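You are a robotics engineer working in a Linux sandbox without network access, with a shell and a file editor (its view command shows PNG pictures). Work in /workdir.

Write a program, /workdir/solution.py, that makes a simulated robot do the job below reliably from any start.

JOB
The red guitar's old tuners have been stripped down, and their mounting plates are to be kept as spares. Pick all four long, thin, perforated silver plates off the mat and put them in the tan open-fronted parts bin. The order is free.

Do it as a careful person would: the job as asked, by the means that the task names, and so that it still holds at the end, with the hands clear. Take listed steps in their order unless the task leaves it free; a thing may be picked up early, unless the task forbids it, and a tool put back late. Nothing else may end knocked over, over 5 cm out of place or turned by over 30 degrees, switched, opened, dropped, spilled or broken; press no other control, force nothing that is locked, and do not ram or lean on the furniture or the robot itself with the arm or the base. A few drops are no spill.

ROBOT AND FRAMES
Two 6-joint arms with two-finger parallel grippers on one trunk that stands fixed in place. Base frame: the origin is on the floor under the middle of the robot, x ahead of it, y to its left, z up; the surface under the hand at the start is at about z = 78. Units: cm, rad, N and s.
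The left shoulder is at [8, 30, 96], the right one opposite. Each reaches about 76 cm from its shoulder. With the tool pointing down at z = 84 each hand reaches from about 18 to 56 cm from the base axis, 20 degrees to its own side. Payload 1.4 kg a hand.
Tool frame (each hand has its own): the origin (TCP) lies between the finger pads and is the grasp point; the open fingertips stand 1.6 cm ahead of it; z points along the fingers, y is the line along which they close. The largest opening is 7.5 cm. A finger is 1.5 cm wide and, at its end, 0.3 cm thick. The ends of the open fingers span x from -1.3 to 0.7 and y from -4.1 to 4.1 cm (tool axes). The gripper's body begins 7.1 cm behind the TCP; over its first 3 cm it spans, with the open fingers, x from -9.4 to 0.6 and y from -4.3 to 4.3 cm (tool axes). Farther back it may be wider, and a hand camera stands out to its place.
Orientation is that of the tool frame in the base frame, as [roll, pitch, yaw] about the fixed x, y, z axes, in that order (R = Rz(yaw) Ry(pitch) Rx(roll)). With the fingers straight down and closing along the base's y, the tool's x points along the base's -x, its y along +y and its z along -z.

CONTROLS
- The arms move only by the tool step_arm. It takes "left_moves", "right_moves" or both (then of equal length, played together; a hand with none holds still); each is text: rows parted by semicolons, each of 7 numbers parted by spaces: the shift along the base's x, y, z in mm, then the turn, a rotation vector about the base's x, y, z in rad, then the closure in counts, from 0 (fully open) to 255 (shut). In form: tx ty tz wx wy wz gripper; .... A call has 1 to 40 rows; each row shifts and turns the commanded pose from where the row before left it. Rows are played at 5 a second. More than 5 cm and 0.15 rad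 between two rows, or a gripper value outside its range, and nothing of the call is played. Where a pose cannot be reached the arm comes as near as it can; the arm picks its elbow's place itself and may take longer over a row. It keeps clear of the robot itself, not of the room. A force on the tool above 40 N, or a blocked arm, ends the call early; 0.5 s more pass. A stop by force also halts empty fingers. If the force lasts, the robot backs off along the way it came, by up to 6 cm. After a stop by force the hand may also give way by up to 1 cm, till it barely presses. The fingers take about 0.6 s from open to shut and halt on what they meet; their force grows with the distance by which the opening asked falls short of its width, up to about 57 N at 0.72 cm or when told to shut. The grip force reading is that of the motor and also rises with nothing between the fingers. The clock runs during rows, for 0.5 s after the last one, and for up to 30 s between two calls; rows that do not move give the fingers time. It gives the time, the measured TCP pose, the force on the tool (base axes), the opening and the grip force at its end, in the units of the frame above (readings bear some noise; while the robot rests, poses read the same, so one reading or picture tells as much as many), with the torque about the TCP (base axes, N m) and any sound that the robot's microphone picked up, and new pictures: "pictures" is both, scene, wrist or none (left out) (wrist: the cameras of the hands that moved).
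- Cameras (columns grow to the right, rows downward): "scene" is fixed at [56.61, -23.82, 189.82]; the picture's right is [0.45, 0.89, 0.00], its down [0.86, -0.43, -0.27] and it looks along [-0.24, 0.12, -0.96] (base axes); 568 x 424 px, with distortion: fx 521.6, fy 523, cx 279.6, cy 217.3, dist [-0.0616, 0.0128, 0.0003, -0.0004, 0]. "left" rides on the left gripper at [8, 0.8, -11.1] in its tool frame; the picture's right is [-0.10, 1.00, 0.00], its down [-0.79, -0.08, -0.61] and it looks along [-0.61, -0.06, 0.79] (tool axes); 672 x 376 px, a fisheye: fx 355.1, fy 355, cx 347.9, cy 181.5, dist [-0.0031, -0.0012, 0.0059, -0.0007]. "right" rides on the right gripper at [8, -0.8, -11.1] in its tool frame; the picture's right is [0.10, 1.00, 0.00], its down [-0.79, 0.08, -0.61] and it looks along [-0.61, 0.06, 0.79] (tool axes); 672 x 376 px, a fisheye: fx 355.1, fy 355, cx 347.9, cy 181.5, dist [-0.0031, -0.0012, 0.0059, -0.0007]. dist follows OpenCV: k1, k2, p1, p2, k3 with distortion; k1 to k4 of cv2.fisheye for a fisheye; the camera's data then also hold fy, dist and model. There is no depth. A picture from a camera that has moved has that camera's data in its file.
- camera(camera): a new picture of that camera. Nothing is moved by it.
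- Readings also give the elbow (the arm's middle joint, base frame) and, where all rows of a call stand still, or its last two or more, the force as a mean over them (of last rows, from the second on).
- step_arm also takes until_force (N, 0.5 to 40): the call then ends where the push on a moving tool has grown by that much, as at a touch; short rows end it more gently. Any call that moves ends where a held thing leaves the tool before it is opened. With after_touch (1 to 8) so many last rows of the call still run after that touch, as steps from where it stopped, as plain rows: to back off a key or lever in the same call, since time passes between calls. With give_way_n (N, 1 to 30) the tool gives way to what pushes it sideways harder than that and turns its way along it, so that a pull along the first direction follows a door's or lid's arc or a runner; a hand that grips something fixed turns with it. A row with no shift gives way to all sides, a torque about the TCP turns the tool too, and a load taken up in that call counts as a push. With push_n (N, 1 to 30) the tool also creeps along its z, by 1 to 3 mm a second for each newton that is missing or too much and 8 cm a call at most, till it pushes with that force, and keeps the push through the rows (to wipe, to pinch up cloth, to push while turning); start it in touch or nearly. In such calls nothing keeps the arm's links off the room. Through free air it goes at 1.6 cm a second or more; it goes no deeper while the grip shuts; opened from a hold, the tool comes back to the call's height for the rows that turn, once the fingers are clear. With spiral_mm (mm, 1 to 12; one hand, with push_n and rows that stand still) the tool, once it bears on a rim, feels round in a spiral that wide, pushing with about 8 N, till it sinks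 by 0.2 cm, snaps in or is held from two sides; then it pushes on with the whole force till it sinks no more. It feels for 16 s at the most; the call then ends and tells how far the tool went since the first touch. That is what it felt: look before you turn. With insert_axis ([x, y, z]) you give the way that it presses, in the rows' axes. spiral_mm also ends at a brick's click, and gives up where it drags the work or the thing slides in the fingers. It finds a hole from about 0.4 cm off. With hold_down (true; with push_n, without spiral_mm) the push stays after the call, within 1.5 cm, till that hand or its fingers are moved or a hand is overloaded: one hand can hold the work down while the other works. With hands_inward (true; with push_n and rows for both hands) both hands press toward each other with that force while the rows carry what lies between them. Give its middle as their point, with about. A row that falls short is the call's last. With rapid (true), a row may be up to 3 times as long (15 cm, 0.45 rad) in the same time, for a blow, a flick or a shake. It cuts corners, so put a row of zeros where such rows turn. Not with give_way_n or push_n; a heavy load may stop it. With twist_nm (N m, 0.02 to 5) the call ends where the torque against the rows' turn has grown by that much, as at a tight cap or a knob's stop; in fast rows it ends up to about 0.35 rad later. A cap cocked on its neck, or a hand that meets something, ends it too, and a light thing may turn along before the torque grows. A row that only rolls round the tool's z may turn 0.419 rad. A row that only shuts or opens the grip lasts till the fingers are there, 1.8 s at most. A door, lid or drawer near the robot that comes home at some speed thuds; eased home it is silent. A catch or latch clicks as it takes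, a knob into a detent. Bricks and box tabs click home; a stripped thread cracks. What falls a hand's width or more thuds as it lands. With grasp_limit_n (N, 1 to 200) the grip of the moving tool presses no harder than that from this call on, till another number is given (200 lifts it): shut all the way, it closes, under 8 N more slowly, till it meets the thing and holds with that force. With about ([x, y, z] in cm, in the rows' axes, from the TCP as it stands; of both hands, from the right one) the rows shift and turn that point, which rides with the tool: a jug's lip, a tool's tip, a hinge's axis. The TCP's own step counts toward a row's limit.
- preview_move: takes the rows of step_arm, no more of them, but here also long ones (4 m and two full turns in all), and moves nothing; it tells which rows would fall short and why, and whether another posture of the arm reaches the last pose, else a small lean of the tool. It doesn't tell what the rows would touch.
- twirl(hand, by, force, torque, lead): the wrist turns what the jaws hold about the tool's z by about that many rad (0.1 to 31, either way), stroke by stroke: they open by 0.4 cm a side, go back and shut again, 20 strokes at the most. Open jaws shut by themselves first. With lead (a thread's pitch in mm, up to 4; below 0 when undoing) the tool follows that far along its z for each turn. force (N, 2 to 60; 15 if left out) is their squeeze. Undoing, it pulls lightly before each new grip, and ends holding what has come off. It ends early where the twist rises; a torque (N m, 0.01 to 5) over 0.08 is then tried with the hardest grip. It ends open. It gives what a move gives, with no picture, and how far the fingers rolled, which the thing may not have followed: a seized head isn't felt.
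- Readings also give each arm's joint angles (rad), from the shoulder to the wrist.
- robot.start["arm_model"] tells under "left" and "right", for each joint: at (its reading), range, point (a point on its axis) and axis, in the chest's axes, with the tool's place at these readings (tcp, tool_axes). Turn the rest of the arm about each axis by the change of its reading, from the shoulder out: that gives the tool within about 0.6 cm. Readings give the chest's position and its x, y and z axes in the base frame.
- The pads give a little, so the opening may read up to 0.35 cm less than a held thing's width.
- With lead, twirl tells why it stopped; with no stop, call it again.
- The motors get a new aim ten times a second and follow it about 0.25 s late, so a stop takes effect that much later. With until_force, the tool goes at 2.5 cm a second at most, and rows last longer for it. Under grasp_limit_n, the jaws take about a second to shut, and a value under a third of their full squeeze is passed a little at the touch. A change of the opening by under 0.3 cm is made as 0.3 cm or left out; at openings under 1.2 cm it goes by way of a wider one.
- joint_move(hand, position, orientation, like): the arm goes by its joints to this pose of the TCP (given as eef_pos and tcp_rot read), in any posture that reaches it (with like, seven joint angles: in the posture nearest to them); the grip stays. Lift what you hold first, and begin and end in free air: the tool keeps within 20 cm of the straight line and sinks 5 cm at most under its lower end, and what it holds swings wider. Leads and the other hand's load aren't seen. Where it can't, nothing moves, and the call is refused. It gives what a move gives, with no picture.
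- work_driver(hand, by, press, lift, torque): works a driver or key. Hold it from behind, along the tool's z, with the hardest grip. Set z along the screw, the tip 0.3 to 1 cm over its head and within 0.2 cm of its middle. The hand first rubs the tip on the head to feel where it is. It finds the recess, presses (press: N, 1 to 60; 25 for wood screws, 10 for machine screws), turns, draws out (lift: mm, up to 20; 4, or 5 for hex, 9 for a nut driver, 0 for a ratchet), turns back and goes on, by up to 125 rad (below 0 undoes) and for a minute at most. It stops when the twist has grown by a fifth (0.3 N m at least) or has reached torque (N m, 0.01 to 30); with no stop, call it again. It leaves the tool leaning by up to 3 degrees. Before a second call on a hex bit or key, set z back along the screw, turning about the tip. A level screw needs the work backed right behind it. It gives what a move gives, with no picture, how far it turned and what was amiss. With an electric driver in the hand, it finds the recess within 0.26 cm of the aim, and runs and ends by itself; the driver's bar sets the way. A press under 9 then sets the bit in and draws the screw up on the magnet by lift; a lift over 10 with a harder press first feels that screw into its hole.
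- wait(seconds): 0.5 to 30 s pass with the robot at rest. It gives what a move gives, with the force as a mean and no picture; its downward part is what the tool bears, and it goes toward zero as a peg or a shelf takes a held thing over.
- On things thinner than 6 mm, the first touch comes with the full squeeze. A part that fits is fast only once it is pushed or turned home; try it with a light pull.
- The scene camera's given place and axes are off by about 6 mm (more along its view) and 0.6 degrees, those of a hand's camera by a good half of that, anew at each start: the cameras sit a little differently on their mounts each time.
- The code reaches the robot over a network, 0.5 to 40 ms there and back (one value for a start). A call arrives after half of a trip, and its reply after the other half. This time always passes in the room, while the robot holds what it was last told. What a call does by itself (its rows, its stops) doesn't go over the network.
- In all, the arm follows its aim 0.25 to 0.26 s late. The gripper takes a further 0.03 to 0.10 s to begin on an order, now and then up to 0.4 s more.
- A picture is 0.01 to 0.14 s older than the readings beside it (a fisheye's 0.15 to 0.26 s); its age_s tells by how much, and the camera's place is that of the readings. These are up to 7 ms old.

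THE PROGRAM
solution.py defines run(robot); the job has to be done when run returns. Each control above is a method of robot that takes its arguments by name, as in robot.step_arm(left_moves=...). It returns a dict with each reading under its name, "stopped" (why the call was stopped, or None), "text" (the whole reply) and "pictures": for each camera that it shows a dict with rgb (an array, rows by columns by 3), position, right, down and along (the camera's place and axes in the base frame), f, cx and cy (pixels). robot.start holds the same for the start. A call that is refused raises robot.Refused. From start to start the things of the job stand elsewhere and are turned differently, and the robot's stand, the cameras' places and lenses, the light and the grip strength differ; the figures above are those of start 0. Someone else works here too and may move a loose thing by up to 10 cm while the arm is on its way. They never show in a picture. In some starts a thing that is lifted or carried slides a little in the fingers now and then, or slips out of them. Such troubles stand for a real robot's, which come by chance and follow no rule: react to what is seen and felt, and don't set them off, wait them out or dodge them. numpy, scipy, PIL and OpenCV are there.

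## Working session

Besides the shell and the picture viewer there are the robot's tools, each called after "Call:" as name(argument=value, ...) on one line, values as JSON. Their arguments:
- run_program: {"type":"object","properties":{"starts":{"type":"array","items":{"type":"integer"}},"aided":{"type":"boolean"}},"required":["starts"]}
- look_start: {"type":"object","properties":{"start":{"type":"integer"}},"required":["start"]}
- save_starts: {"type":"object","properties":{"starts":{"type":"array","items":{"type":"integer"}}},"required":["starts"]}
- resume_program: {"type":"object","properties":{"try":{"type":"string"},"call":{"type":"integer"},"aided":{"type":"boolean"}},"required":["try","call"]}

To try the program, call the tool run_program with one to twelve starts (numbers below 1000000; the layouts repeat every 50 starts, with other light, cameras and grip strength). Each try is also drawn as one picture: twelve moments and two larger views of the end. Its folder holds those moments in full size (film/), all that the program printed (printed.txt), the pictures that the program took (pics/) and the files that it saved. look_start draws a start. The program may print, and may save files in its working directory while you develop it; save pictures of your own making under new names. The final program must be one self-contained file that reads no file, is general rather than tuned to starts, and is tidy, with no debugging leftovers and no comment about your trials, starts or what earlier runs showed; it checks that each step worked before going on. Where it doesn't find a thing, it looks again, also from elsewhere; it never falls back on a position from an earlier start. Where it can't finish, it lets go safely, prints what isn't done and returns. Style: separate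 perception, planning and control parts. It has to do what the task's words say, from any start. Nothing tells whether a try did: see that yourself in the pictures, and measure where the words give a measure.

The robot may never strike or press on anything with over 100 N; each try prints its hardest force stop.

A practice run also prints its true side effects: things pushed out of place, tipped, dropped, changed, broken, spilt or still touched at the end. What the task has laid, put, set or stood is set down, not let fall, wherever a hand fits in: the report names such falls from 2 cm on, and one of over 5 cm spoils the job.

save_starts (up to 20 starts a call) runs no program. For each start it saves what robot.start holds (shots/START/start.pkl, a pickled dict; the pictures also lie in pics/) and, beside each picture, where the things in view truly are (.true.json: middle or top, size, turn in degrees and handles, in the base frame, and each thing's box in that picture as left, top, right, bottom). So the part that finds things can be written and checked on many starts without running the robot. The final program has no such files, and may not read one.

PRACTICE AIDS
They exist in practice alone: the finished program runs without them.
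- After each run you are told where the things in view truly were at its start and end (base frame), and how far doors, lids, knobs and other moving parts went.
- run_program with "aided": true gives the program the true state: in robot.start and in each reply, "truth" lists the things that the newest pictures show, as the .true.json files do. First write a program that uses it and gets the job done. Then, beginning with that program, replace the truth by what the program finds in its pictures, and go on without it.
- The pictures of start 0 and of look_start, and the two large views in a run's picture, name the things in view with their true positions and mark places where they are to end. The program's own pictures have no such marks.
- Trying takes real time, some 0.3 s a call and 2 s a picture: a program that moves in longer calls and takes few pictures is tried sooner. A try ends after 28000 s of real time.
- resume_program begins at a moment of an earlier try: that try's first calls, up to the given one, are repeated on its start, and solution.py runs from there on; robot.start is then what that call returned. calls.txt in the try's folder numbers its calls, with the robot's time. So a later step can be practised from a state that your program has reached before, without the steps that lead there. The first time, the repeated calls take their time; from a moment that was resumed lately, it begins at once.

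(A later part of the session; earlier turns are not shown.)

Call:
run_program(starts=[0,1,2,3,5,6,7,8,9,10,11,12], aided=true)

```text
start 0: the program ran to its end; ended at 207 s after 105 calls; force stops 0; side effects: none; picture: runs/009_start0/film.png
truly, at the start (base frame, cm): tuner plate middle [31.0, -45.5, 78.2], turned -66.0 degrees; parts bin middle [33.4, -23.7, 84.2], turned -157.0 degrees; tuner plate middle [21.6, -36.8, 78.2], turned -75.0 degrees; tuner plate middle [54.7, -21.4, 78.2], turned -55.0 degrees; tuner plate middle [39.5, -1.6, 78.2], turned -151.0 degrees; red guitar low E-string tuning key middle [19.7, -71.2, 85.0], turned to 0.0 degrees (shut 0.0, open 360.0); red guitar A-string tuning key middle [23.5, -70.6, 84.5], turned to 0.0 degrees (shut 0.0, open 360.0); red guitar D-string tuning key middle [27.3, -69.9, 83.9], turned to 0.0 degrees (shut 0.0, open 360.0); low E string post middle [21.1, -73.7, 86.7], turned to -0.0 degrees (shut 0.0, open 360.0); low E tuner middle [20.6, -73.7, 85.0], turned to -0.0 degrees (shut -1.0, open 1.0); A string post middle [24.9, -73.2, 86.2], turned to -0.0 degrees (shut 0.0, open 360.0); A tuner middle [24.3, -73.1, 84.4], turned to -0.0 degrees (shut -1.0, open 1.0); tuner washer middle [28.8, -69.3, 78.0], turned 151.0 degrees; tuner washer middle [27.6, -70.5, 78.0], turned 94.0 degrees; tuner washer middle [29.4, -71.5, 78.0], turned -20.0 degrees; loose string post middle [33.1, -65.7, 78.3], turned 151.0 degrees
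truly, at the end (base frame, cm): tuner plate middle [32.6, -19.4, 79.1], turned -76.0 degrees; parts bin middle [33.4, -23.7, 84.2], turned -157.0 degrees; tuner plate middle [30.5, -20.1, 79.2], turned -62.0 degrees; tuner plate middle [30.9, -19.9, 78.8], turned -68.0 degrees; tuner plate middle [32.7, -19.7, 78.6], turned 112.0 degrees; red guitar low E-string tuning key middle [19.7, -71.2, 85.0], turned to 0.0 degrees (shut 0.0, open 360.0); low E string post middle [21.1, -73.7, 86.7], turned to -0.0 degrees (shut 0.0, open 360.0); low E tuner middle [20.6, -73.7, 85.0], turned to -0.0 degrees (shut -1.0, open 1.0); red guitar A-string tuning key middle [23.5, -70.6, 84.5], turned to 0.0 degrees (shut 0.0, open 360.0); A string post middle [24.9, -73.2, 86.2], turned to -0.0 degrees (shut 0.0, open 360.0); high E string post middle [21.8, -78.6, 86.7], turned to 0.0 degrees (shut 0.0, open 360.0); A tuner middle [24.3, -73.1, 84.4], turned to -0.0 degrees (shut -1.0, open 1.0); red guitar D-string tuning key middle [27.3, -69.9, 83.9], turned to 0.0 degrees (shut 0.0, open 360.0); D string post middle [28.7, -72.5, 85.7], turned to -0.0 degrees (shut 0.0, open 360.0); B string post middle [25.5, -78.2, 86.2], turned to 0.0 degrees (shut 0.0, open 360.0); G string post middle [29.4, -77.9, 85.7], turned to 0.0 degrees (shut 0.0, open 360.0)
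truly, parts that move: red guitar low E-string tuning key turns from 0 (shut) to 360 (open) degrees: 0 at the start, 0 to 0 on the way, 0 at the end; red guitar A-string tuning key turns from 0 (shut) to 360 (open) degrees: 0 at the start, 0 to 0 on the way, 0 at the end; red guitar D-string tuning key turns from 0 (shut) to 360 (open) degrees: 0 at the start, 0 to 0 on the way, 0 at the end; low E string post turns from 0 (shut) to 360 (open) degrees: -0 at the start, -0 to -0 on the way, -0 at the end; low E tuner turns from -1 (shut) to 1 (open) degrees: -0 at the start, -0 to -0 on the way, -0 at the end; A string post turns from 0 (shut) to 360 (open) degrees: -0 at the start, -0 to -0 on the way, -0 at the end; A tuner turns from -1 (shut) to 1 (open) degrees: -0 at the start, -0 to -0 on the way, -0 at the end; high E string post turns from 0 (shut) to 360 (open) degrees: 0 at the start, 0 to 0 on the way, 0 at the end
All four plates were laid in the bin, and none is left on the mat.

start 1: the program ran to its end; ended at 214 s after 95 calls; force stops 0; side effects: none; picture: runs/009_start1/film.png
truly, at the start (base frame, cm): tuner plate middle [48.3, -24.9, 78.2], turned 18.0 degrees; parts bin middle [44.5, -9.0, 84.2], turned 76.0 degrees; tuner plate middle [27.4, -20.9, 78.2], turned -90.0 degrees; tuner plate middle [62.7, 6.1, 78.2], turned 169.0 degrees; tuner plate middle [38.2, 9.6, 78.2], turned 128.0 degrees; stock tuner key middle [40.2, -11.7, 79.6], turned to 0.0 degrees (shut 0.0, open 360.0); stock tuner key middle [36.8, -10.7, 79.6], turned to 0.0 degrees (shut 0.0, open 360.0); stock tuner middle [40.6, -9.4, 79.5], turned -49.0 degrees; stock tuner middle [36.4, -8.4, 79.5], turned -31.0 degrees; stock tuner key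 middle [41.9, -6.4, 79.6], turned to 0.0 degrees (shut 0.0, open 360.0); stock tuner key middle [38.5, -5.3, 79.6], turned to 0.0 degrees (shut 0.0, open 360.0); stock tuner middle [41.9, -4.1, 79.5], turned -40.0 degrees; stock tuner middle [37.8, -3.1, 79.5], turned -22.0 degrees; steel parts dish middle [66.0, 22.0, 80.1], turned -90.0 degrees; polishing cloth middle [64.0, 48.0, 78.7], its own corners [[55.2, 53.3, 78.3], [57.1, 39.8, 78.6], [72.9, 41.7, 78.7], [70.8, 56.5, 78.4]], 95% lying open; loose string post middle [73.9, -27.4, 78.3], turned -151.0 degrees
truly, at the end (base frame, cm): tuner plate middle [49.4, -8.5, 79.2], turned -2.0 degrees; parts bin middle [44.5, -9.0, 84.2], turned 76.0 degrees; tuner plate middle [48.8, -10.9, 78.6], turned -13.0 degrees; tuner plate middle [49.3, -10.6, 79.2], turned 165.0 degrees; tuner plate middle [48.8, -9.5, 78.8], turned 165.0 degrees; red cutaway guitar middle [54.2, -79.4, 83.3], turned -128.0 degrees
truly, parts that move: stock tuner key turns from 0 (shut) to 360 (open) degrees: 0 at the start, 0 to 0 on the way, 0 at the end; stock tuner key turns from 0 (shut) to 360 (open) degrees: 0 at the start, 0 to 0 on the way, 0 at the end; stock tuner key turns from 0 (shut) to 360 (open) degrees: 0 at the start, 0 to 0 on the way, 0 at the end; stock tuner key turns from 0 (shut) to 360 (open) degrees: 0 at the start, 0 to 0 on the way, 0 at the end; red guitar low E-string tuning key turns from 0 (shut) to 360 (open) degrees: 0 at the start, 0 to 0 on the way, 0 at the end; red guitar A-string tuning key turns from 0 (shut) to 360 (open) degrees: 0 at the start, 0 to 0 on the way, 0 at the end; stock tuner post turns from 0 (shut) to 360 (open) degrees: 0 at the start, 0 to 0 on the way, 0 at the end; stock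 tuner post turns from 0 (shut) to 360 (open) degrees: 0 at the start, 0 to 0 on the way, 0 at the end
All four plates were laid in the bin, and none is left on the mat.

start 2: the program ran to its end; ended at 224 s after 101 calls; force stops 0; side effects: none; picture: runs/009_start2/film.png
truly, at the start (base frame, cm): tuner plate middle [62.0, -19.1, 78.2], turned 176.0 degrees; parts bin middle [49.9, -0.5, 84.2], turned -97.0 degrees; tuner plate middle [35.4, -16.0, 78.2], turned -22.0 degrees; tuner plate middle [56.1, 16.7, 78.2], turned -85.0 degrees; tuner plate middle [45.6, 30.1, 78.2], turned -106.0 degrees; stock tuner middle [53.2, -5.0, 79.5], turned 148.0 degrees; stock tuner middle [57.3, -5.4, 79.5], turned 166.0 degrees; stock tuner key middle [52.8, -2.7, 79.6], turned to 0.0 degrees (shut 0.0, open 360.0); stock tuner key middle [53.8, 2.7, 79.6], turned to 0.0 degrees (shut 0.0, open 360.0); steel parts dish middle [71.0, 32.0, 80.1], turned -90.0 degrees; stock tuner key middle [56.3, -3.3, 79.6], turned to 0.0 degrees (shut 0.0, open 360.0); stock tuner middle [53.8, 0.4, 79.5], turned 139.0 degrees; stock tuner key middle [57.3, 2.2, 79.6], turned to 0.0 degrees (shut 0.0, open 360.0); stock tuner middle [58.0, 0.0, 79.5], turned 157.0 degrees; red guitar low E-string tuning key middle [74.3, -41.4, 85.0], turned to 0.0 degrees (shut 0.0, open 360.0); red guitar A-string tuning key middle [76.5, -38.3, 84.5], turned to 0.0 degrees (shut 0.0, open 360.0)
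truly, at the end (base frame, cm): tuner plate middle [45.9, -0.7, 79.0], turned 173.0 degrees; parts bin middle [49.9, -0.5, 84.2], turned -97.0 degrees; tuner plate middle [45.9, 1.1, 78.9], turned -7.0 degrees; tuner plate middle [45.3, -1.7, 78.6], turned -11.0 degrees; tuner plate middle [46.1, 0.8, 78.6], turned -7.0 degrees; red guitar's saddle middle [39.7, -94.8, 88.3], turned -128.0 degrees; red cutaway guitar middle [59.2, -69.4, 83.3], turned -128.0 degrees
truly, parts that move: stock tuner key turns from 0 (shut) to 360 (open) degrees: 0 at the start, 0 to 0 on the way, 0 at the end; stock tuner key turns from 0 (shut) to 360 (open) degrees: 0 at the start, 0 to 0 on the way, 0 at the end; stock tuner key turns from 0 (shut) to 360 (open) degrees: 0 at the start, 0 to 0 on the way, 0 at the end; stock tuner key turns from 0 (shut) to 360 (open) degrees: 0 at the start, 0 to 0 on the way, 0 at the end; red guitar low E-string tuning key turns from 0 (shut) to 360 (open) degrees: 0 at the start, 0 to 0 on the way, 0 at the end; red guitar A-string tuning key turns from 0 (shut) to 360 (open) degrees: 0 at the start, 0 to 0 on the way, 0 at the end; low E tuner turns from -1 (shut) to 1 (open) degrees: -0 at the start, -0 to -0 on the way, -0 at the end; low E string post turns from 0 (shut) to 360 (open) degrees: -0 at the start, -0 to -0 on the way, -0 at the end
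All four plates were laid in the bin, and none is left on the mat.

start 3: the program ran to its end; ended at 273 s after 128 calls; force stops 0; side effects: none; picture: runs/009_start3/film.png
truly, at the start (base frame, cm): tuner plate middle [61.2, -11.8, 78.2], turned -13.0 degrees; parts bin middle [45.8, 4.1, 84.2], turned -96.0 degrees; tuner plate middle [46.0, -7.6, 78.2], turned 177.0 degrees; tuner plate middle [50.1, 28.5, 78.2], turned -146.0 degrees; tuner plate middle [38.1, 22.6, 78.2], turned 113.0 degrees; stock tuner key middle [49.6, 7.4, 79.6], turned to 0.0 degrees (shut 0.0, open 360.0); stock tuner middle [49.6, 5.1, 79.5], turned 139.0 degrees; stock tuner key middle [53.1, 6.9, 79.6], turned to 0.0 degrees (shut 0.0, open 360.0); steel parts dish middle [66.0, 37.0, 80.1], turned -90.0 degrees; stock tuner middle [53.9, 4.7, 79.5], turned 157.0 degrees; red guitar low E-string tuning key middle [69.3, -36.4, 85.0], turned to 0.0 degrees (shut 0.0, open 360.0); stock tuner key middle [48.7, 1.9, 79.6], turned to 0.0 degrees (shut 0.0, open 360.0); stock tuner middle [49.1, -0.3, 79.5], turned 148.0 degrees; red guitar A-string tuning key middle [71.5, -33.3, 84.5], turned to 0.0 degrees (shut 0.0, open 360.0); stock tuner key middle [52.2, 1.3, 79.6], turned to 0.0 degrees (shut 0.0, open 360.0); low E tuner middle [71.6, -37.6, 85.0], turned to -0.0 degrees (shut -1.0, open 1.0)
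truly, at the end (base frame, cm): tuner plate middle [41.9, 5.2, 78.8], turned -7.0 degrees; parts bin middle [45.8, 4.1, 84.2], turned -96.0 degrees; tuner plate middle [42.1, 2.8, 78.9], turned 173.0 degrees; tuner plate middle [41.8, 6.2, 78.6], turned 175.0 degrees; tuner plate middle [41.5, 3.3, 78.6], turned 173.0 degrees; red guitar's saddle middle [34.7, -89.8, 88.3], turned -128.0 degrees; red cutaway guitar middle [54.2, -64.4, 83.3], turned -128.0 degrees
truly, parts that move: stock tuner key turns from 0 (shut) to 360 (open) degrees: 0 at the start, 0 to 0 on the way, 0 at the end; stock tuner key turns from 0 (shut) to 360 (open) degrees: 0 at the start, 0 to 0 on the way, 0 at the end; red guitar low E-string tuning key turns from 0 (shut) to 360 (open) degrees: 0 at the start, 0 to 0 on the way, 0 at the end; stock tuner key turns from 0 (shut) to 360 (open) degrees: 0 at the start, 0 to 0 on the way, 0 at the end; red guitar A-string tuning key turns from 0 (shut) to 360 (open) degrees: 0 at the start, 0 to 0 on the way, 0 at the end; stock tuner key turns from 0 (shut) to 360 (open) degrees: 0 at the start, 0 to 0 on the way, 0 at the end; low E tuner turns from -1 (shut) to 1 (open) degrees: -0 at the start, -0 to -0 on the way, -0 at the end; low E string post turns from 0 (shut) to 360 (open) degrees: -0 at the start, -0 to -0 on the way, -0 at the end
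left hand: the plate isn't where it was
All four plates were laid in the bin, and none is left on the mat.

start 5: the program ran to its end; ended at 287 s after 132 calls; force stops 0; side effects: none; picture: runs/009_start5/film.png
truly, at the start (base frame, cm): tuner plate middle [50.6, -18.1, 78.2], turned 81.0 degrees; parts bin middle [44.8, -2.9, 84.2], turned 89.0 degrees; tuner plate middle [42.6, -17.8, 78.2], turned -90.0 degrees; tuner plate middle [41.6, 29.3, 78.2], turned -137.0 degrees; tuner plate middle [43.1, 14.5, 78.2], turned 98.0 degrees; stock tuner key middle [41.2, -6.5, 79.6], turned to 0.0 degrees (shut 0.0, open 360.0); stock tuner key middle [37.7, -6.3, 79.6], turned to 0.0 degrees (shut 0.0, open 360.0); stock tuner middle [41.0, -4.2, 79.5], turned -36.0 degrees; stock tuner middle [36.8, -4.2, 79.5], turned -18.0 degrees; steel parts dish middle [66.0, 27.0, 80.1], turned -90.0 degrees; stock tuner middle [36.9, 1.3, 79.5], turned -9.0 degrees; stock tuner middle [41.1, 1.2, 79.5], turned -27.0 degrees; stock tuner key middle [41.7, -1.0, 79.6], turned to 0.0 degrees (shut 0.0, open 360.0); stock tuner key middle [38.2, -0.7, 79.6], turned to 0.0 degrees (shut 0.0, open 360.0); red guitar low E-string tuning key middle [69.3, -46.4, 85.0], turned to 0.0 degrees (shut 0.0, open 360.0); red guitar A-string tuning key middle [71.5, -43.3, 84.5], turned to 0.0 degrees (shut 0.0, open 360.0)
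truly, at the end (base frame, cm): tuner plate middle [49.0, -1.8, 78.7], turned 1.0 degrees; parts bin middle [44.8, -2.9, 84.2], turned 89.0 degrees; tuner plate middle [49.4, -3.2, 79.1], turned 179.0 degrees; tuner plate middle [49.5, -4.1, 78.6], turned 175.0 degrees; tuner plate middle [49.4, -2.8, 79.3], turned 178.0 degrees; red cutaway guitar middle [54.2, -74.4, 83.3], turned -128.0 degrees
truly, parts that move: stock tuner key turns from 0 (shut) to 360 (open) degrees: 0 at the start, 0 to 0 on the way, 0 at the end; stock tuner key turns from 0 (shut) to 360 (open) degrees: 0 at the start, 0 to 0 on the way, 0 at the end; stock tuner key turns from 0 (shut) to 360 (open) degrees: 0 at the start, 0 to 0 on the way, 0 at the end; stock tuner key turns from 0 (shut) to 360 (open) degrees: 0 at the start, 0 to 0 on the way, 0 at the end; red guitar low E-string tuning key turns from 0 (shut) to 360 (open) degrees: 0 at the start, 0 to 0 on the way, 0 at the end; red guitar A-string tuning key turns from 0 (shut) to 360 (open) degrees: 0 at the start, 0 to 0 on the way, 0 at the end; red guitar D-string tuning key turns from 0 (shut) to 360 (open) degrees: 0 at the start, 0 to 0 on the way, 0 at the end; stock tuner post turns from 0 (shut) to 360 (open) degrees: 0 at the start, 0 to 0 on the way, 0 at the end
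left hand: the plate has left the fingers
left hand: the plate has left the fingers
left hand, withdrawing: the arm fell short of its aim
All four plates were laid in the bin, and none is left on the mat.

start 6: the program ran to its end; ended at 668 s after 283 calls; force stops 0; side effects: none; picture: runs/009_start6/film.png
truly, at the start (base frame, cm): tuner plate middle [49.7, -20.4, 78.2], turned -44.0 degrees; parts bin middle [52.5, 1.6, 84.2], turned 3.0 degrees; tuner plate middle [33.2, -17.9, 78.2], turned 55.0 degrees; tuner plate middle [49.3, 25.2, 78.2], turned 147.0 degrees; tuner plate middle [31.5, 10.1, 78.2], turned -69.0 degrees; stock tuner key middle [48.6, 8.4, 79.6], turned to 0.0 degrees (shut 0.0, open 360.0); stock tuner middle [50.7, 9.5, 79.5], turned -104.0 degrees; stock tuner key middle [54.2, 8.4, 79.6], turned to 0.0 degrees (shut 0.0, open 360.0); steel parts dish middle [66.0, 27.0, 80.1], turned -90.0 degrees; stock tuner middle [56.1, 9.7, 79.5], turned -95.0 degrees; stock tuner key middle [48.7, 4.9, 79.6], turned to 0.0 degrees (shut 0.0, open 360.0); stock tuner middle [51.0, 5.3, 79.5], turned -122.0 degrees; stock tuner key middle [54.2, 4.8, 79.6], turned to 0.0 degrees (shut 0.0, open 360.0); stock tuner middle [56.4, 5.5, 79.5], turned -113.0 degrees; red guitar low E-string tuning key middle [69.3, -46.4, 85.0], turned to 0.0 degrees (shut 0.0, open 360.0); polishing cloth middle [64.0, 53.0, 78.7], its own corners [[55.2, 58.3, 78.3], [57.1, 44.8, 78.6], [72.9, 46.7, 78.7], [70.8, 61.5, 78.4]], 95% lying open
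truly, at the end (base frame, cm): tuner plate middle [54.5, -2.6, 78.6], turned 89.0 degrees; parts bin middle [52.5, 1.6, 84.2], turned 3.0 degrees; tuner plate middle [55.1, -1.7, 79.3], turned 92.0 degrees; tuner plate middle [54.1, -1.8, 79.0], turned -105.0 degrees; tuner plate middle [51.7, -1.7, 78.6], turned -99.0 degrees; red guitar's saddle middle [34.7, -99.8, 88.3], turned -128.0 degrees; red cutaway guitar middle [54.2, -74.4, 83.3], turned -128.0 degrees
truly, parts that move: stock tuner key turns from 0 (shut) to 360 (open) degrees: 0 at the start, 0 to 0 on the way, 0 at the end; stock tuner key turns from 0 (shut) to 360 (open) degrees: 0 at the start, 0 to 0.1 on the way, 0.1 at the end; stock tuner key turns from 0 (shut) to 360 (open) degrees: 0 at the start, 0 to 0.1 on the way, 0.1 at the end; stock tuner key turns from 0 (shut) to 360 (open) degrees: 0 at the start, 0 to 0 on the way, 0 at the end; red guitar low E-string tuning key turns from 0 (shut) to 360 (open) degrees: 0 at the start, 0 to 0 on the way, 0 at the end; red guitar A-string tuning key turns from 0 (shut) to 360 (open) degrees: 0 at the start, 0 to 0 on the way, 0 at the end; red guitar D-string tuning key turns from 0 (shut) to 360 (open) degrees: 0 at the start, 0 to 0 on the way, 0 at the end; low E tuner turns from -1 (shut) to 1 (open) degrees: -0 at the start, -0 to -0 on the way, -0 at the end
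right hand: the plate has left the fingers
All four plates were laid in the bin, and none is left on the mat.

start 7: the program ran to its end; ended at 233 s after 114 calls; force stops 0; side effects: none; picture: runs/009_start7/film.png
truly, at the start (base frame, cm): tuner plate middle [48.8, -15.5, 78.2], turned -9.0 degrees; parts bin middle [42.5, 4.7, 84.2], turned -9.0 degrees; tuner plate middle [29.4, -13.8, 78.2], turned 148.0 degrees; tuner plate middle [45.3, 24.6, 78.2], turned -162.0 degrees; tuner plate middle [28.2, 25.5, 78.2], turned -73.0 degrees; stock tuner key middle [40.1, 12.2, 79.6], turned to 0.0 degrees (shut 0.0, open 360.0); stock tuner middle [42.3, 12.8, 79.5], turned -116.0 degrees; stock tuner key middle [45.6, 11.0, 79.6], turned to 0.0 degrees (shut 0.0, open 360.0); stock tuner middle [47.7, 11.9, 79.5], turned -107.0 degrees; stock tuner key middle [39.4, 8.7, 79.6], turned to 0.0 degrees (shut 0.0, open 360.0); stock tuner middle [41.7, 8.6, 79.5], turned -134.0 degrees; stock tuner key middle [44.8, 7.5, 79.6], turned to 0.0 degrees (shut 0.0, open 360.0); stock tuner middle [47.1, 7.8, 79.5], turned -125.0 degrees; steel parts dish middle [66.0, 32.0, 80.1], turned -90.0 degrees; red guitar low E-string tuning key middle [69.3, -41.4, 85.0], turned to 0.0 degrees (shut 0.0, open 360.0); red guitar A-string tuning key middle [71.5, -38.3, 84.5], turned to 0.0 degrees (shut 0.0, open 360.0)
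truly, at the end (base frame, cm): tuner plate middle [40.6, -0.1, 78.6], turned 79.0 degrees; parts bin middle [42.5, 4.7, 84.2], turned -9.0 degrees; tuner plate middle [43.5, -0.6, 78.6], turned -102.0 degrees; tuner plate middle [42.1, 0.7, 79.2], turned -105.0 degrees; tuner plate middle [40.8, 0.6, 79.0], turned -98.0 degrees; red guitar's saddle middle [34.7, -94.8, 88.3], turned -128.0 degrees; red cutaway guitar middle [54.2, -69.4, 83.3], turned -128.0 degrees
truly, parts that move: stock tuner key turns from 0 (shut) to 360 (open) degrees: 0 at the start, 0 to 0 on the way, 0 at the end; stock tuner key turns from 0 (shut) to 360 (open) degrees: 0 at the start, 0 to 0.1 on the way, 0.1 at the end; stock tuner key turns from 0 (shut) to 360 (open) degrees: 0 at the start, 0 to 0.1 on the way, 0.1 at the end; stock tuner key turns from 0 (shut) to 360 (open) degrees: 0 at the start, 0 to 0 on the way, 0 at the end; red guitar low E-string tuning key turns from 0 (shut) to 360 (open) degrees: 0 at the start, 0 to 0 on the way, 0 at the end; red guitar A-string tuning key turns from 0 (shut) to 360 (open) degrees: 0 at the start, 0 to 0 on the way, 0 at the end; low E tuner turns from -1 (shut) to 1 (open) degrees: -0 at the start, -0 to -0 on the way, -0 at the end; low E string post turns from 0 (shut) to 360 (open) degrees: -0 at the start, -0 to -0 on the way, -0 at the end
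All four plates were laid in the bin, and none is left on the mat.

start 8: the program ran to its end; ended at 311 s after 129 calls; force stops 0; side effects: none; picture: runs/009_start8/film.png
truly, at the start (base frame, cm): tuner plate middle [61.6, -12.9, 78.2], turned -172.0 degrees; parts bin middle [44.0, 1.2, 84.2], turned -82.0 degrees; tuner plate middle [32.7, -12.6, 78.2], turned 180.0 degrees; tuner plate middle [52.7, 21.1, 78.2], turned 91.0 degrees; tuner plate middle [40.0, 17.3, 78.2], turned -139.0 degrees; stock tuner key middle [46.9, 5.3, 79.6], turned to 0.0 degrees (shut 0.0, open 360.0); stock tuner key middle [50.4, 5.7, 79.6], turned to 0.0 degrees (shut 0.0, open 360.0); steel parts dish middle [66.0, 32.0, 80.1], turned -90.0 degrees; stock tuner middle [47.5, 3.1, 79.5], turned 154.0 degrees; stock tuner middle [48.3, -2.3, 79.5], turned 163.0 degrees; stock tuner middle [51.7, 3.8, 79.5], turned 172.0 degrees; red guitar low E-string tuning key middle [69.3, -41.4, 85.0], turned to 0.0 degrees (shut 0.0, open 360.0); stock tuner middle [52.5, -1.6, 79.5], turned -179.0 degrees; stock tuner key middle [47.4, -0.2, 79.6], turned to 0.0 degrees (shut 0.0, open 360.0); red guitar A-string tuning key middle [71.5, -38.3, 84.5], turned to 0.0 degrees (shut 0.0, open 360.0); stock tuner key middle [50.9, 0.1, 79.6], turned to 0.0 degrees (shut 0.0, open 360.0)
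truly, at the end (base frame, cm): tuner plate middle [39.5, 2.9, 79.0], turned -171.0 degrees; parts bin middle [44.0, 1.2, 84.2], turned -82.0 degrees; tuner plate middle [40.6, -0.5, 79.0], turned 12.0 degrees; tuner plate middle [40.6, 2.7, 78.6], turned -172.0 degrees; tuner plate middle [40.8, -0.7, 78.6], turned -168.0 degrees; red guitar's saddle middle [34.7, -94.8, 88.3], turned -128.0 degrees; red cutaway guitar middle [54.2, -69.4, 83.3], turned -128.0 degrees
truly, parts that move: stock tuner key turns from 0 (shut) to 360 (open) degrees: 0 at the start, 0 to 0 on the way, 0 at the end; stock tuner key turns from 0 (shut) to 360 (open) degrees: 0 at the start, 0 to 0 on the way, 0 at the end; red guitar low E-string tuning key turns from 0 (shut) to 360 (open) degrees: 0 at the start, 0 to 0 on the way, 0 at the end; stock tuner key turns from 0 (shut) to 360 (open) degrees: 0 at the start, 0 to 0 on the way, 0 at the end; red guitar A-string tuning key turns from 0 (shut) to 360 (open) degrees: 0 at the start, 0 to 0 on the way, 0 at the end; stock tuner key turns from 0 (shut) to 360 (open) degrees: 0 at the start, 0 to 0 on the way, 0 at the end; low E tuner turns from -1 (shut) to 1 (open) degrees: -0 at the start, -0 to -0 on the way, -0 at the end; low E string post turns from 0 (shut) to 360 (open) degrees: -0 at the start, -0 to -0 on the way, -0 at the end
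All four plates were laid in the bin, and none is left on the mat.

start 9: the program ran to its end; ended at 262 s after 118 calls; force stops 0; side effects: none; picture: runs/009_start9/film.png
truly, at the start (base frame, cm): tuner plate middle [52.4, -7.1, 78.2], turned 166.0 degrees; parts bin middle [51.8, 9.3, 84.2], turned 103.0 degrees; tuner plate middle [30.1, -8.6, 78.2], turned 4.0 degrees; tuner plate middle [54.7, 38.3, 78.2], turned 78.0 degrees; tuner plate middle [45.9, 25.5, 78.2], turned 173.0 degrees; stock tuner middle [43.2, 11.5, 79.5], turned 5.0 degrees; stock tuner middle [47.2, 12.4, 79.5], turned -13.0 degrees; stock tuner key middle [44.8, 9.8, 79.6], turned to 0.0 degrees (shut 0.0, open 360.0); stock tuner key middle [48.3, 10.4, 79.6], turned to 0.0 degrees (shut 0.0, open 360.0); stock tuner middle [44.4, 6.1, 79.5], turned -4.0 degrees; stock tuner middle [48.5, 7.1, 79.5], turned -22.0 degrees; stock tuner key middle [45.8, 4.3, 79.6], turned to 0.0 degrees (shut 0.0, open 360.0); stock tuner key middle [49.2, 4.9, 79.6], turned to 0.0 degrees (shut 0.0, open 360.0); steel parts dish middle [66.0, 37.0, 80.1], turned -90.0 degrees; red guitar low E-string tuning key middle [69.3, -36.4, 85.0], turned to 0.0 degrees (shut 0.0, open 360.0); red guitar A-string tuning key middle [71.5, -33.3, 84.5], turned to 0.0 degrees (shut 0.0, open 360.0)
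truly, at the end (base frame, cm): tuner plate middle [57.0, 8.5, 79.3], turned -175.0 degrees; parts bin middle [51.8, 9.3, 84.2], turned 103.0 degrees; tuner plate middle [57.0, 10.4, 78.9], turned -7.0 degrees; tuner plate middle [56.7, 11.4, 78.9], turned 175.0 degrees; tuner plate middle [56.6, 8.6, 78.6], turned -167.0 degrees; red guitar's saddle middle [34.7, -89.8, 88.3], turned -128.0 degrees; red cutaway guitar middle [54.2, -64.4, 83.3], turned -128.0 degrees
truly, parts that move: stock tuner key turns from 0 (shut) to 360 (open) degrees: 0 at the start, 0 to 0 on the way, 0 at the end; stock tuner key turns from 0 (shut) to 360 (open) degrees: 0 at the start, 0 to 0 on the way, 0 at the end; stock tuner key turns from 0 (shut) to 360 (open) degrees: 0 at the start, 0 to 0 on the way, 0 at the end; stock tuner key turns from 0 (shut) to 360 (open) degrees: 0 at the start, 0 to 0 on the way, 0 at the end; red guitar low E-string tuning key turns from 0 (shut) to 360 (open) degrees: 0 at the start, 0 to 0 on the way, 0 at the end; red guitar A-string tuning key turns from 0 (shut) to 360 (open) degrees: 0 at the start, 0 to 0 on the way, 0 at the end; low E tuner turns from -1 (shut) to 1 (open) degrees: -0 at the start, -0 to -0 on the way, -0 at the end; low E string post turns from 0 (shut) to 360 (open) degrees: -0 at the start, -0 to -0 on the way, -0 at the end
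left hand: the plate has left the fingers
All four plates were laid in the bin, and none is left on the mat.

start 10: the program ran to its end; ended at 225 s after 102 calls; force stops 0; side effects: none; picture: runs/009_start10/film.png
truly, at the start (base frame, cm): tuner plate middle [58.2, -20.2, 78.2], turned 11.0 degrees; parts bin middle [51.0, -6.0, 84.2], turned -94.0 degrees; tuner plate middle [32.9, -16.1, 78.2], turned 101.0 degrees; tuner plate middle [47.3, 8.8, 78.2], turned -165.0 degrees; tuner plate middle [30.0, 5.9, 78.2], turned -146.0 degrees; stock tuner middle [54.4, -10.3, 79.5], turned 150.0 degrees; stock tuner key middle [54.0, -8.1, 79.6], turned to 0.0 degrees (shut 0.0, open 360.0); stock tuner middle [58.6, -10.6, 79.5], turned 168.0 degrees; steel parts dish middle [66.0, 27.0, 80.1], turned -90.0 degrees; stock tuner key middle [57.5, -8.6, 79.6], turned to 0.0 degrees (shut 0.0, open 360.0); stock tuner middle [54.8, -4.9, 79.5], turned 141.0 degrees; stock tuner middle [59.0, -5.2, 79.5], turned 159.0 degrees; stock tuner key middle [54.8, -2.6, 79.6], turned to 0.0 degrees (shut 0.0, open 360.0); stock tuner key middle [58.2, -3.0, 79.6], turned to 0.0 degrees (shut 0.0, open 360.0); red guitar low E-string tuning key middle [69.3, -46.4, 85.0], turned to 0.0 degrees (shut 0.0, open 360.0); red guitar A-string tuning key middle [71.5, -43.3, 84.5], turned to 0.0 degrees (shut 0.0, open 360.0)
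truly, at the end (base frame, cm): tuner plate middle [47.5, -6.6, 78.9], turned -6.0 degrees; parts bin middle [51.0, -6.0, 84.2], turned -94.0 degrees; tuner plate middle [47.2, -3.7, 78.6], turned 178.0 degrees; tuner plate middle [47.5, -4.6, 78.8], turned 175.0 degrees; tuner plate middle [47.0, -7.0, 78.6], turned 177.0 degrees; red cutaway guitar middle [54.2, -74.4, 83.3], turned -128.0 degrees
truly, parts that move: stock tuner key turns from 0 (shut) to 360 (open) degrees: 0 at the start, 0 to 0 on the way, 0 at the end; stock tuner key turns from 0 (shut) to 360 (open) degrees: 0 at the start, 0 to 0 on the way, 0 at the end; stock tuner key turns from 0 (shut) to 360 (open) degrees: 0 at the start, 0 to 0 on the way, 0 at the end; stock tuner key turns from 0 (shut) to 360 (open) degrees: 0 at the start, 0 to 0 on the way, 0 at the end; red guitar low E-string tuning key turns from 0 (shut) to 360 (open) degrees: 0 at the start, 0 to 0 on the way, 0 at the end; red guitar A-string tuning key turns from 0 (shut) to 360 (open) degrees: 0 at the start, 0 to 0 on the way, 0 at the end; red guitar D-string tuning key turns from 0 (shut) to 360 (open) degrees: 0 at the start, 0 to 0 on the way, 0 at the end; stock tuner post turns from 0 (shut) to 360 (open) degrees: 0 at the start, 0 to 0 on the way, 0 at the end
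All four plates were laid in the bin, and none is left on the mat.

start 11: the program ran to its end; ended at 312 s after 128 calls; force stops 0; side effects: none; picture: runs/009_start11/film.png
truly, at the start (base frame, cm): tuner plate middle [59.4, -10.4, 78.2], turned -10.0 degrees; parts bin middle [50.6, 7.1, 84.2], turned 9.0 degrees; tuner plate middle [34.6, -1.4, 78.2], turned 116.0 degrees; tuner plate middle [41.8, 29.3, 78.2], turned 160.0 degrees; tuner plate middle [33.2, 27.2, 78.2], turned -94.0 degrees; stock tuner key middle [46.0, 13.5, 79.6], turned to 0.0 degrees (shut 0.0, open 360.0); stock tuner middle [47.9, 14.7, 79.5], turned -98.0 degrees; stock tuner key middle [51.6, 14.0, 79.6], turned to 0.0 degrees (shut 0.0, open 360.0); stock tuner middle [53.3, 15.6, 79.5], turned -89.0 degrees; stock tuner key middle [46.4, 10.0, 79.6], turned to 0.0 degrees (shut 0.0, open 360.0); stock tuner middle [48.7, 10.6, 79.5], turned -116.0 degrees; stock tuner key middle [51.9, 10.5, 79.6], turned to 0.0 degrees (shut 0.0, open 360.0); stock tuner middle [54.0, 11.4, 79.5], turned -107.0 degrees; steel parts dish middle [66.0, 37.0, 80.1], turned -90.0 degrees; red guitar low E-string tuning key middle [69.3, -36.4, 85.0], turned to 0.0 degrees (shut 0.0, open 360.0); red guitar A-string tuning key middle [71.5, -33.3, 84.5], turned to 0.0 degrees (shut 0.0, open 360.0)
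truly, at the end (base frame, cm): tuner plate middle [53.7, 2.5, 78.9], turned 100.0 degrees; parts bin middle [50.6, 7.1, 84.2], turned 9.0 degrees; tuner plate middle [51.2, 3.0, 78.6], turned 100.0 degrees; tuner plate middle [52.7, 3.1, 78.8], turned 100.0 degrees; tuner plate middle [51.9, 2.7, 79.2], turned -80.0 degrees; red guitar's saddle middle [34.7, -89.8, 88.3], turned -128.0 degrees; red cutaway guitar middle [54.2, -64.4, 83.3], turned -128.0 degrees
truly, parts that move: stock tuner key turns from 0 (shut) to 360 (open) degrees: 0 at the start, 0 to 0 on the way, 0 at the end; stock tuner key turns from 0 (shut) to 360 (open) degrees: 0 at the start, 0 to 0 on the way, 0 at the end; stock tuner key turns from 0 (shut) to 360 (open) degrees: 0 at the start, 0 to 0 on the way, 0 at the end; stock tuner key turns from 0 (shut) to 360 (open) degrees: 0 at the start, 0 to 0 on the way, 0 at the end; red guitar low E-string tuning key turns from 0 (shut) to 360 (open) degrees: 0 at the start, 0 to 0 on the way, 0 at the end; red guitar A-string tuning key turns from 0 (shut) to 360 (open) degrees: 0 at the start, 0 to 0 on the way, 0 at the end; low E tuner turns from -1 (shut) to 1 (open) degrees: -0 at the start, -0 to -0 on the way, -0 at the end; red guitar D-string tuning key turns from 0 (shut) to 360 (open) degrees: 0 at the start, 0 to 0 on the way, 0 at the end
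All four plates were laid in the bin, and none is left on the mat.

start 12: the program ran to its end; ended at 243 s after 111 calls; force stops 0; side effects: none; picture: runs/009_start12/film.png
truly, at the start (base frame, cm): tuner plate middle [56.0, -14.9, 78.2], turned -84.0 degrees; parts bin middle [41.2, 3.9, 84.2], turned -84.0 degrees; tuner plate middle [45.8, -11.0, 78.2], turned 8.0 degrees; tuner plate middle [39.5, 20.0, 78.2], turned -129.0 degrees; tuner plate middle [41.6, 32.7, 78.2], turned -100.0 degrees; stock tuner key middle [44.3, 7.9, 79.6], turned to 0.0 degrees (shut 0.0, open 360.0); stock tuner key middle [47.8, 8.1, 79.6], turned to 0.0 degrees (shut 0.0, open 360.0); stock tuner middle [44.8, 5.6, 79.5], turned 151.0 degrees; stock tuner middle [49.0, 6.1, 79.5], turned 169.0 degrees; steel parts dish middle [66.0, 32.0, 80.1], turned -90.0 degrees; stock tuner key middle [44.5, 2.4, 79.6], turned to 0.0 degrees (shut 0.0, open 360.0); stock tuner key middle [48.1, 2.5, 79.6], turned to 0.0 degrees (shut 0.0, open 360.0); red guitar low E-string tuning key middle [69.3, -41.4, 85.0], turned to 0.0 degrees (shut 0.0, open 360.0); stock tuner middle [45.3, 0.2, 79.5], turned 160.0 degrees; stock tuner middle [49.5, 0.7, 79.5], turned 178.0 degrees; red guitar A-string tuning key middle [71.5, -38.3, 84.5], turned to 0.0 degrees (shut 0.0, open 360.0)
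truly, at the end (base frame, cm): tuner plate middle [37.1, 4.3, 79.3], turned -173.0 degrees; parts bin middle [41.2, 3.9, 84.2], turned -84.0 degrees; tuner plate middle [36.8, 4.3, 78.6], turned 6.0 degrees; tuner plate middle [36.6, 3.2, 79.5], turned -173.0 degrees; tuner plate middle [37.4, 2.9, 78.8], turned -173.0 degrees; red cutaway guitar middle [54.2, -69.4, 83.3], turned -128.0 degrees
truly, parts that move: stock tuner key turns from 0 (shut) to 360 (open) degrees: 0 at the start, 0 to 0 on the way, 0 at the end; stock tuner key turns from 0 (shut) to 360 (open) degrees: 0 at the start, 0 to 0 on the way, 0 at the end; stock tuner key turns from 0 (shut) to 360 (open) degrees: 0 at the start, 0 to 0 on the way, 0 at the end; stock tuner key turns from 0 (shut) to 360 (open) degrees: 0 at the start, 0 to 0 on the way, 0 at the end; red guitar low E-string tuning key turns from 0 (shut) to 360 (open) degrees: 0 at the start, 0 to 0 on the way, 0 at the end; red guitar A-string tuning key turns from 0 (shut) to 360 (open) degrees: 0 at the start, 0 to 0 on the way, 0 at the end; low E tuner turns from -1 (shut) to 1 (open) degrees: -0 at the start, -0 to -0 on the way, -0 at the end; low E string post turns from 0 (shut) to 360 (open) degrees: -0 at the start, -0 to -0 on the way, -0 at the end
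left hand: the plate isn't where it was
All four plates were laid in the bin, and none is left on the mat.
```

```bash
cd /workdir
grep -E "TOUCH|STAGE|PRINT|BAD|TEXT|LAY|cpu|survey" runs/009_start6/log.txt | cut -c1-150; echo; grep -vE "settled|opening" runs/009_start5/log.txt | sed -n '5,60p' | cut -c1-200
```

```text
 10.3 #5 survey [52.08  1.02] -87 [(49.4, -20.9, 136), (48.9, 24.5, 147), (31.2, 9.5, 111), (32.9, -18.4, 55)] laid 0
 26.6 #9 survey [52.08  1.02] -87 [(49.4, -20.9, 136), (48.9, 24.5, 147), (31.2, 9.5, 111), (32.9, -18.4, 55)] laid 0
 43.5 #13 survey [52.08  1.02] -87 [(49.4, -20.9, 136), (48.9, 24.5, 147), (31.2, 9.5, 111), (32.9, -18.4, 55)] laid 0
 43.5 #13 TOUCH right  plate [ 49.38 -20.85] cost 1.0 at [-1.8  0. ] pitch 16 roll 0 room 3.2 slack 0.39
 78.1 #26 LAY cost 1.2 room 1.7 at [4.25 0.37 0.88]
 95.7 #34 survey [52.07  1.02] -87 [(48.9, 24.5, 147), (31.2, 9.5, 111), (32.9, -18.4, 55)] laid 1
 95.7 #34 TOUCH right  plate [31.19  9.47] cost 1.2 at [0. 0.] pitch 33 roll 0 room 5.9 slack 0.42
125.7 #44 STAGE
125.7 #44 TOUCH right  plate [38. -3.] cost 1.5 at [0.13 0.  ] pitch 34 roll -0 room 2.4 slack 0.48
144.6 #54 survey [52.08  1.02] -87 [(38.1, -3.1, 89), (48.9, 24.5, 147), (32.9, -18.4, 55)] laid 1
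144.6 #54 TOUCH right  plate [ 32.94 -18.43] cost 1.1 at [-1.8  0. ] pitch 16 roll 0 room 7.6 slack 0.30
172.1 #65 PRINT right hand: the plate has left the fingers
178.4 #68 survey [52.08  1.02] -87 [(38.1, -3.1, 89), (48.8, 24.5, 147), (32.1, -20.7, 55)] laid 1
178.4 #68 TOUCH right  plate [38.1  -3.05] cost 1.8 at [1.8 0. ] pitch 33 roll -4 room 2.7 slack 0.48
208.4 #80 STAGE
208.4 #80 TOUCH right  plate [38. -6.] cost 1.4 at [1.98 0.  ] pitch 33 roll -0 room 2.5 slack 0.50
226.6 #90 survey [52.08  1.02] -87 [(48.9, 24.5, 147), (38.5, -6.0, 88), (32.1, -20.7, 55)] laid 1
226.6 #90 TOUCH right  plate [38.47 -6.01] cost 1.8 at [1.8 0. ] pitch 33 roll -4 room 2.3 slack 0.47
256.9 #104 STAGE
256.9 #104 TOUCH right  plate [38. -6.] cost 1.4 at [1.85 0.  ] pitch 33 roll -0 room 2.5 slack 0.49
275.2 #114 survey [52.08  1.02] -87 [(38.4, -5.8, 89), (48.9, 24.5, 147), (32.1, -20.7, 55)] laid 1
275.2 #114 TOUCH right  plate [38.39 -5.85] cost 1.9 at [0. 0.] pitch 33 roll -4 room 2.7 slack 0.45
304.1 #125 STAGE
304.1 #125 TOUCH right  plate [38. -6.] cost 1.4 at [0.16 0.  ] pitch 33 roll -0 room 2.6 slack 0.48
322.5 #135 survey [52.07  1.02] -87 [(48.9, 24.5, 147), (38.4, -5.6, 88), (32.1, -20.7, 55)] laid 1
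322.5 #135 TOUCH right  plate [38.41 -5.56] cost 1.8 at [0. 0.] pitch 33 roll -4 room 2.5 slack 0.45
350.3 #145 STAGE
350.3 #145 TOUCH right  plate [38. -6.] cost 1.5 at [-0.04  0.  ] pitch 34 roll -0 room 2.6 slack 0.48
368.4 #155 survey [52.08  1.02] -87 [(38.2, -5.6, 88), (48.9, 24.5, 147), (32.1, -20.7, 55)] laid 1
368.4 #155 TOUCH left  plate [48.85 24.52] cost 2.2 at [ 1.8 -0. ] pitch 33 roll 0 room 5.1 slack 0.45
396.2 #166 STAGE
396.2 #166 TOUCH left  plate [35.  6.] cost 1.4 at [1.84 0.  ] pitch 33 roll -0 room 2.8 slack 0.49
418.0 #176 survey [52.08  1.02] -87 [(38.2, -5.6, 88), (32.1, -20.7, 55), (35.3, 5.6, 58)] laid 1
418.0 #176 TOUCH left  plate [35.25  5.59] cost 2.0 at [-0. -0.] pitch -8 roll 0 room 3.7 slack 0.47
456.1 #189 LAY cost 2.2 room 1.2 at [4.23 0.12 0.95]
474.4 #197 survey [52.08  1.02] -87 [(38.2, -5.6, 88), (32.1, -20.7, 55)] laid 2
474.4 #197 TOUCH right  plate [38.19 -5.64] cost 2.4 at [1.8 0. ] pitch 40 roll -4 room 2.8 slack 0.43
504.7 #209 LAY cost 1.0 room 1.7 at [ 4.24 -0.22  0.8 ]
526.4 #223 survey [52.09  1.03] -87 [(32.1, -20.7, 55)] laid 3
526.4 #223 TOUCH right  plate [ 32.13 -20.66] cost 2.5 at [0. 0.] pitch 33 roll 0 room 6.2 slack 0.21
550.6 #233 STAGE
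550.6 #233 TOUCH right  plate [38. -6.] cost 1.6 at [0.32 0.  ] pitch 34 roll -0 room 2.6 slack 0.48
572.4 #243 survey [52.09  1.04] -87 [(38.2, -5.5, 90)] laid 3
572.4 #243 TOUCH right  plate [38.2 -5.5] cost 1.7 at [0. 0.] pitch 33 roll 0 room 2.1 slack 0.49
600.9 #254 STAGE
600.9 #254 TOUCH right  plate [38. -6.] cost 1.5 at [0.14 0.  ] pitch 34 roll -0 room 2.6 slack 0.48
619.3 #263 survey [52.09  1.03] -87 [(38.4, -5.6, 89)] laid 3
619.3 #263 TOUCH right  plate [38.37 -5.64] cost 3.2 at [0. 0.] pitch 40 roll -4 room 2.8 slack 0.42
651.3 #275 LAY cost 1.4 room 1.2 at [4.09 1.32 1.24]
668.1 #283 survey [52.09  1.03] -87 [] laid 4
668.1 #283 PRINT All four plates were laid in the bin, and none is left on the mat.
668.1 #283 cpu 144

 42.0 #13 survey [44.91 -3.  ] -1 [(42.7, -18.0, 89), (50.7, -18.3, 81), (43.2, 14.4, 98), (41.8, 29.2, 42)] laid 0
 42.0 #13 TOUCH left  plate [41.78 29.17] cost 1.2 at [1.8 0. ] pitch 25 roll 0 room 13.7 slack 0.38
 53.0 #15 look2 l h14.0 OK d [ 0.14 -0.33 -0.07] 0.3 surp 0.9 27:1.00
 56.5 #17 look3 l h5.4 OK d [ 0.03 -0.08 -0.03] 0.5 surp 1.0 66:1.00
 58.8 #19 look4 l h1.1 OK d [ 0.03 -0.12  0.07] 0.2 surp 1.5 38:0.95 91:0.91
 60.8 #21 pressed h0.18 over 1.20 slid [-0.09 -0.03] F [0.3, -3.1, 6.5]
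 69.2 #25 look5 l h14.7 OK d [-0.5   0.47 -0.11] 1.2 surp 1.9 B38:0.95
 69.2 #25 LAY cost 1.0 room 1.3 at [ 4.32 -1.13  0.94]
 74.1 #28 pressed h1.00 over 1.73 slid [ 0.22 -0.16] F [2.5, -1.1, 4.6]
 87.1 #33 survey [44.92 -3.  ] -1 [(50.7, -18.3, 81), (42.7, -18.0, 90), (43.2, 14.4, 98)] laid 1
 87.1 #33 TOUCH left  plate [43.24 14.36] cost 1.4 at [ 1.8 -0. ] pitch 25 roll 0 room 2.2 slack 0.50
 98.4 #35 look6 l h14.9 OK d [0.89 0.43 0.45] 1.9 surp 4.0 B71:0.76 17:1.00
101.8 #37 look7 l h5.0 OK d [ 0.11  0.15 -0.14] 0.6 surp 2.2 B41:0.85 68:0.93
104.2 #39 look8 l h0.6 OK d [-0.08 -0.08 -0.3 ] 0.7 surp 2.6 B25:0.44 90:0.98
107.8 #43 pressed h0.23 over 1.23 slid [ 0.15 -0.1 ] F [-0.1, 0.6, 5.9]
111.1 #45 STOP t: 111.1 / left_eef_pos: [43.01, 12.8, 85.1] / left_tcp_rot: [-3.142, 0.442, 1.732] / left_ft_force: [-0.6, -0.3, 0.2] / left_ft_torque: [0.0, 0.02, -0.01] / left_gripper_width: 0.0 / l
111.1 #45 PRINT left hand: the plate has left the fingers
118.8 #48 survey [44.92 -3.  ] -1 [(50.7, -18.3, 81), (42.7, -18.0, 89), (42.9, 13.8, 97)] laid 1
118.8 #48 TOUCH right  plate [ 50.68 -18.27] cost 1.8 at [-3.6  0. ] pitch 8 roll 0 room 2.8 slack 0.35
129.9 #50 look9 r h14.5 OK d [-0.04 -0.21 -0.09] 0.7 surp 1.6 B47:0.98 98:0.99 98:1.00
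133.1 #52 look10 r h5.5 OK d [-0.1  -0.02 -0.12] 0.6 surp 1.5 B32:0.88 98:1.00 88:0.98
135.5 #54 look11 r h0.7 OK d [-0.04 -0.01 -0.09] 0.3 surp 1.5 B16:0.81 98:1.00 66:0.91
138.5 #57 pressed h-0.04 over 1.17 slid [0.09 0.08] F [-0.7, -0.8, 6.1]
146.9 #61 look12 r h15.0 OK d [-0.   -0.12  0.25] 0.8 surp 1.8 B36:1.00 21:1.00 61:0.92
146.9 #61 LAY cost 2.0 room 1.2 at [4.34 1.05 1.28]
152.8 #65 pressed h0.15 over 1.27 slid [-0.11  0.  ] F [1.8, 0.9, 4.9]
164.3 #70 survey [44.92 -2.99] -1 [(42.7, -18.0, 90), (42.9, 13.8, 97)] laid 2
164.3 #70 TOUCH right  plate [ 42.68 -17.95] cost 1.8 at [-3.6  0. ] pitch 8 roll 0 room 3.1 slack 0.51
175.6 #72 look13 r h14.3 OK d [ 0.21 -0.09 -0.01] 0.5 surp 1.0 B32:0.81 98:1.00
178.8 #74 look14 r h5.2 OK d [ 0.08  0.03 -0.12] 0.4 surp 0.9 B23:0.91 98:1.00
181.2 #76 look15 r h0.7 OK d [ 0.03  0.02 -0.12] 0.3 surp 1.0 B12:0.92 98:0.98
186.1 #82 pressed h0.03 over 1.13 slid [-0.01  0.1 ] F [-2.4, -1.2, 4.9]
194.8 #86 look16 r h14.7 OK d [-0.21 -0.12  0.23] 0.9 surp 2.1 B34:1.00 56:0.96
194.8 #86 LAY cost 1.5 room 1.2 at [ 4.33 -0.64  1.22]
200.2 #90 pressed h0.67 over 0.87 slid [0.29 0.12] F [2.8, 3.2, 4.4]
212.0 #95 survey [44.92 -3.  ] -1 [(42.9, 13.8, 97)] laid 3
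212.0 #95 TOUCH left  plate [42.88 13.77] cost 3.3 at [-3.6  0. ] pitch 8 roll 0 room 4.3 slack 0.50
222.1 #97 look17 l h14.8 OK d [ 0.15 -0.04  0.1 ] 0.5 surp 1.5 B33:0.79 91:1.00
225.5 #99 look18 l h5.3 OK d [ 0.06 -0.13 -0.12] 0.3 surp 1.1 B5:1.00 98:0.89
227.8 #101 look19 l h1.2 OK d [ 0.02 -0.04 -0.01] 0.0 surp 0.6 B1:1.00 98:0.84
229.7 #103 pressed h-0.04 over 1.05 slid [-0.01  0.  ] F [1.6, -1.6, 4.5]
233.1 #105 STOP t: 233.1 / left_eef_pos: [42.18, 17.47, 85.9] / left_tcp_rot: [-3.14, 0.131, 1.716] / left_ft_force: [-0.3, 0.2, -0.6] / left_ft_torque: [0.01, 0.01, 0.01] / left_gripper_width: 0.0 / 
233.1 #105 PRINT left hand: the plate has left the fingers
240.4 #108 survey [44.92 -2.99] -1 [(42.8, 14.5, 96)] laid 3
240.4 #108 TOUCH left  plate [42.78 14.53] cost 3.4 at [ 3.6 -0. ] pitch 33 roll 0 room 2.2 slack 0.47
250.9 #110 look20 l h14.7 OK d [-0.08  0.38  0.04] 0.8 surp 2.1 B80:0.76
254.1 #112 look21 l h5.5 OK d [ 0.05  0.09 -0.03] 0.1 surp 1.4 B53:0.83 51:0.92
256.4 #114 look22 l h0.8 OK d [ 0.08 -0.13 -0.16] 0.4 surp 2.0 B35:0.80 83:0.96
260.6 #119 pressed h0.12 over 1.15 slid [ 0.04 -0.03] F [1.0, 0.0, 4.7]
269.0 #123 look23 l h14.5 OK d [-0.58 -0.03 -0.19] 1.3 surp 2.1 B37:0.86
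269.0 #123 LAY cost 0.9 room 1.5 at [4.25 0.71 0.78]
274.4 #127 pressed h1.50 over 2.31 slid [ 0.58 -0.38] F [2.9, -2.2, 5.8]
275.6 #128 TEXT ["left hand out of reach, approached as far as the arm can: row 1 (row 1: the arm can't take that pose from this posture; short by 0.0 cm and 0.052 rad)"]
279.5 #130 PRINT left hand, withdrawing: the arm fell short of its aim
286.6 #132 survey [44.92 -3.  ] -1 [] laid 4
286.6 #132 PRINT All four plates were laid in the bin, and none is left on the mat.
```

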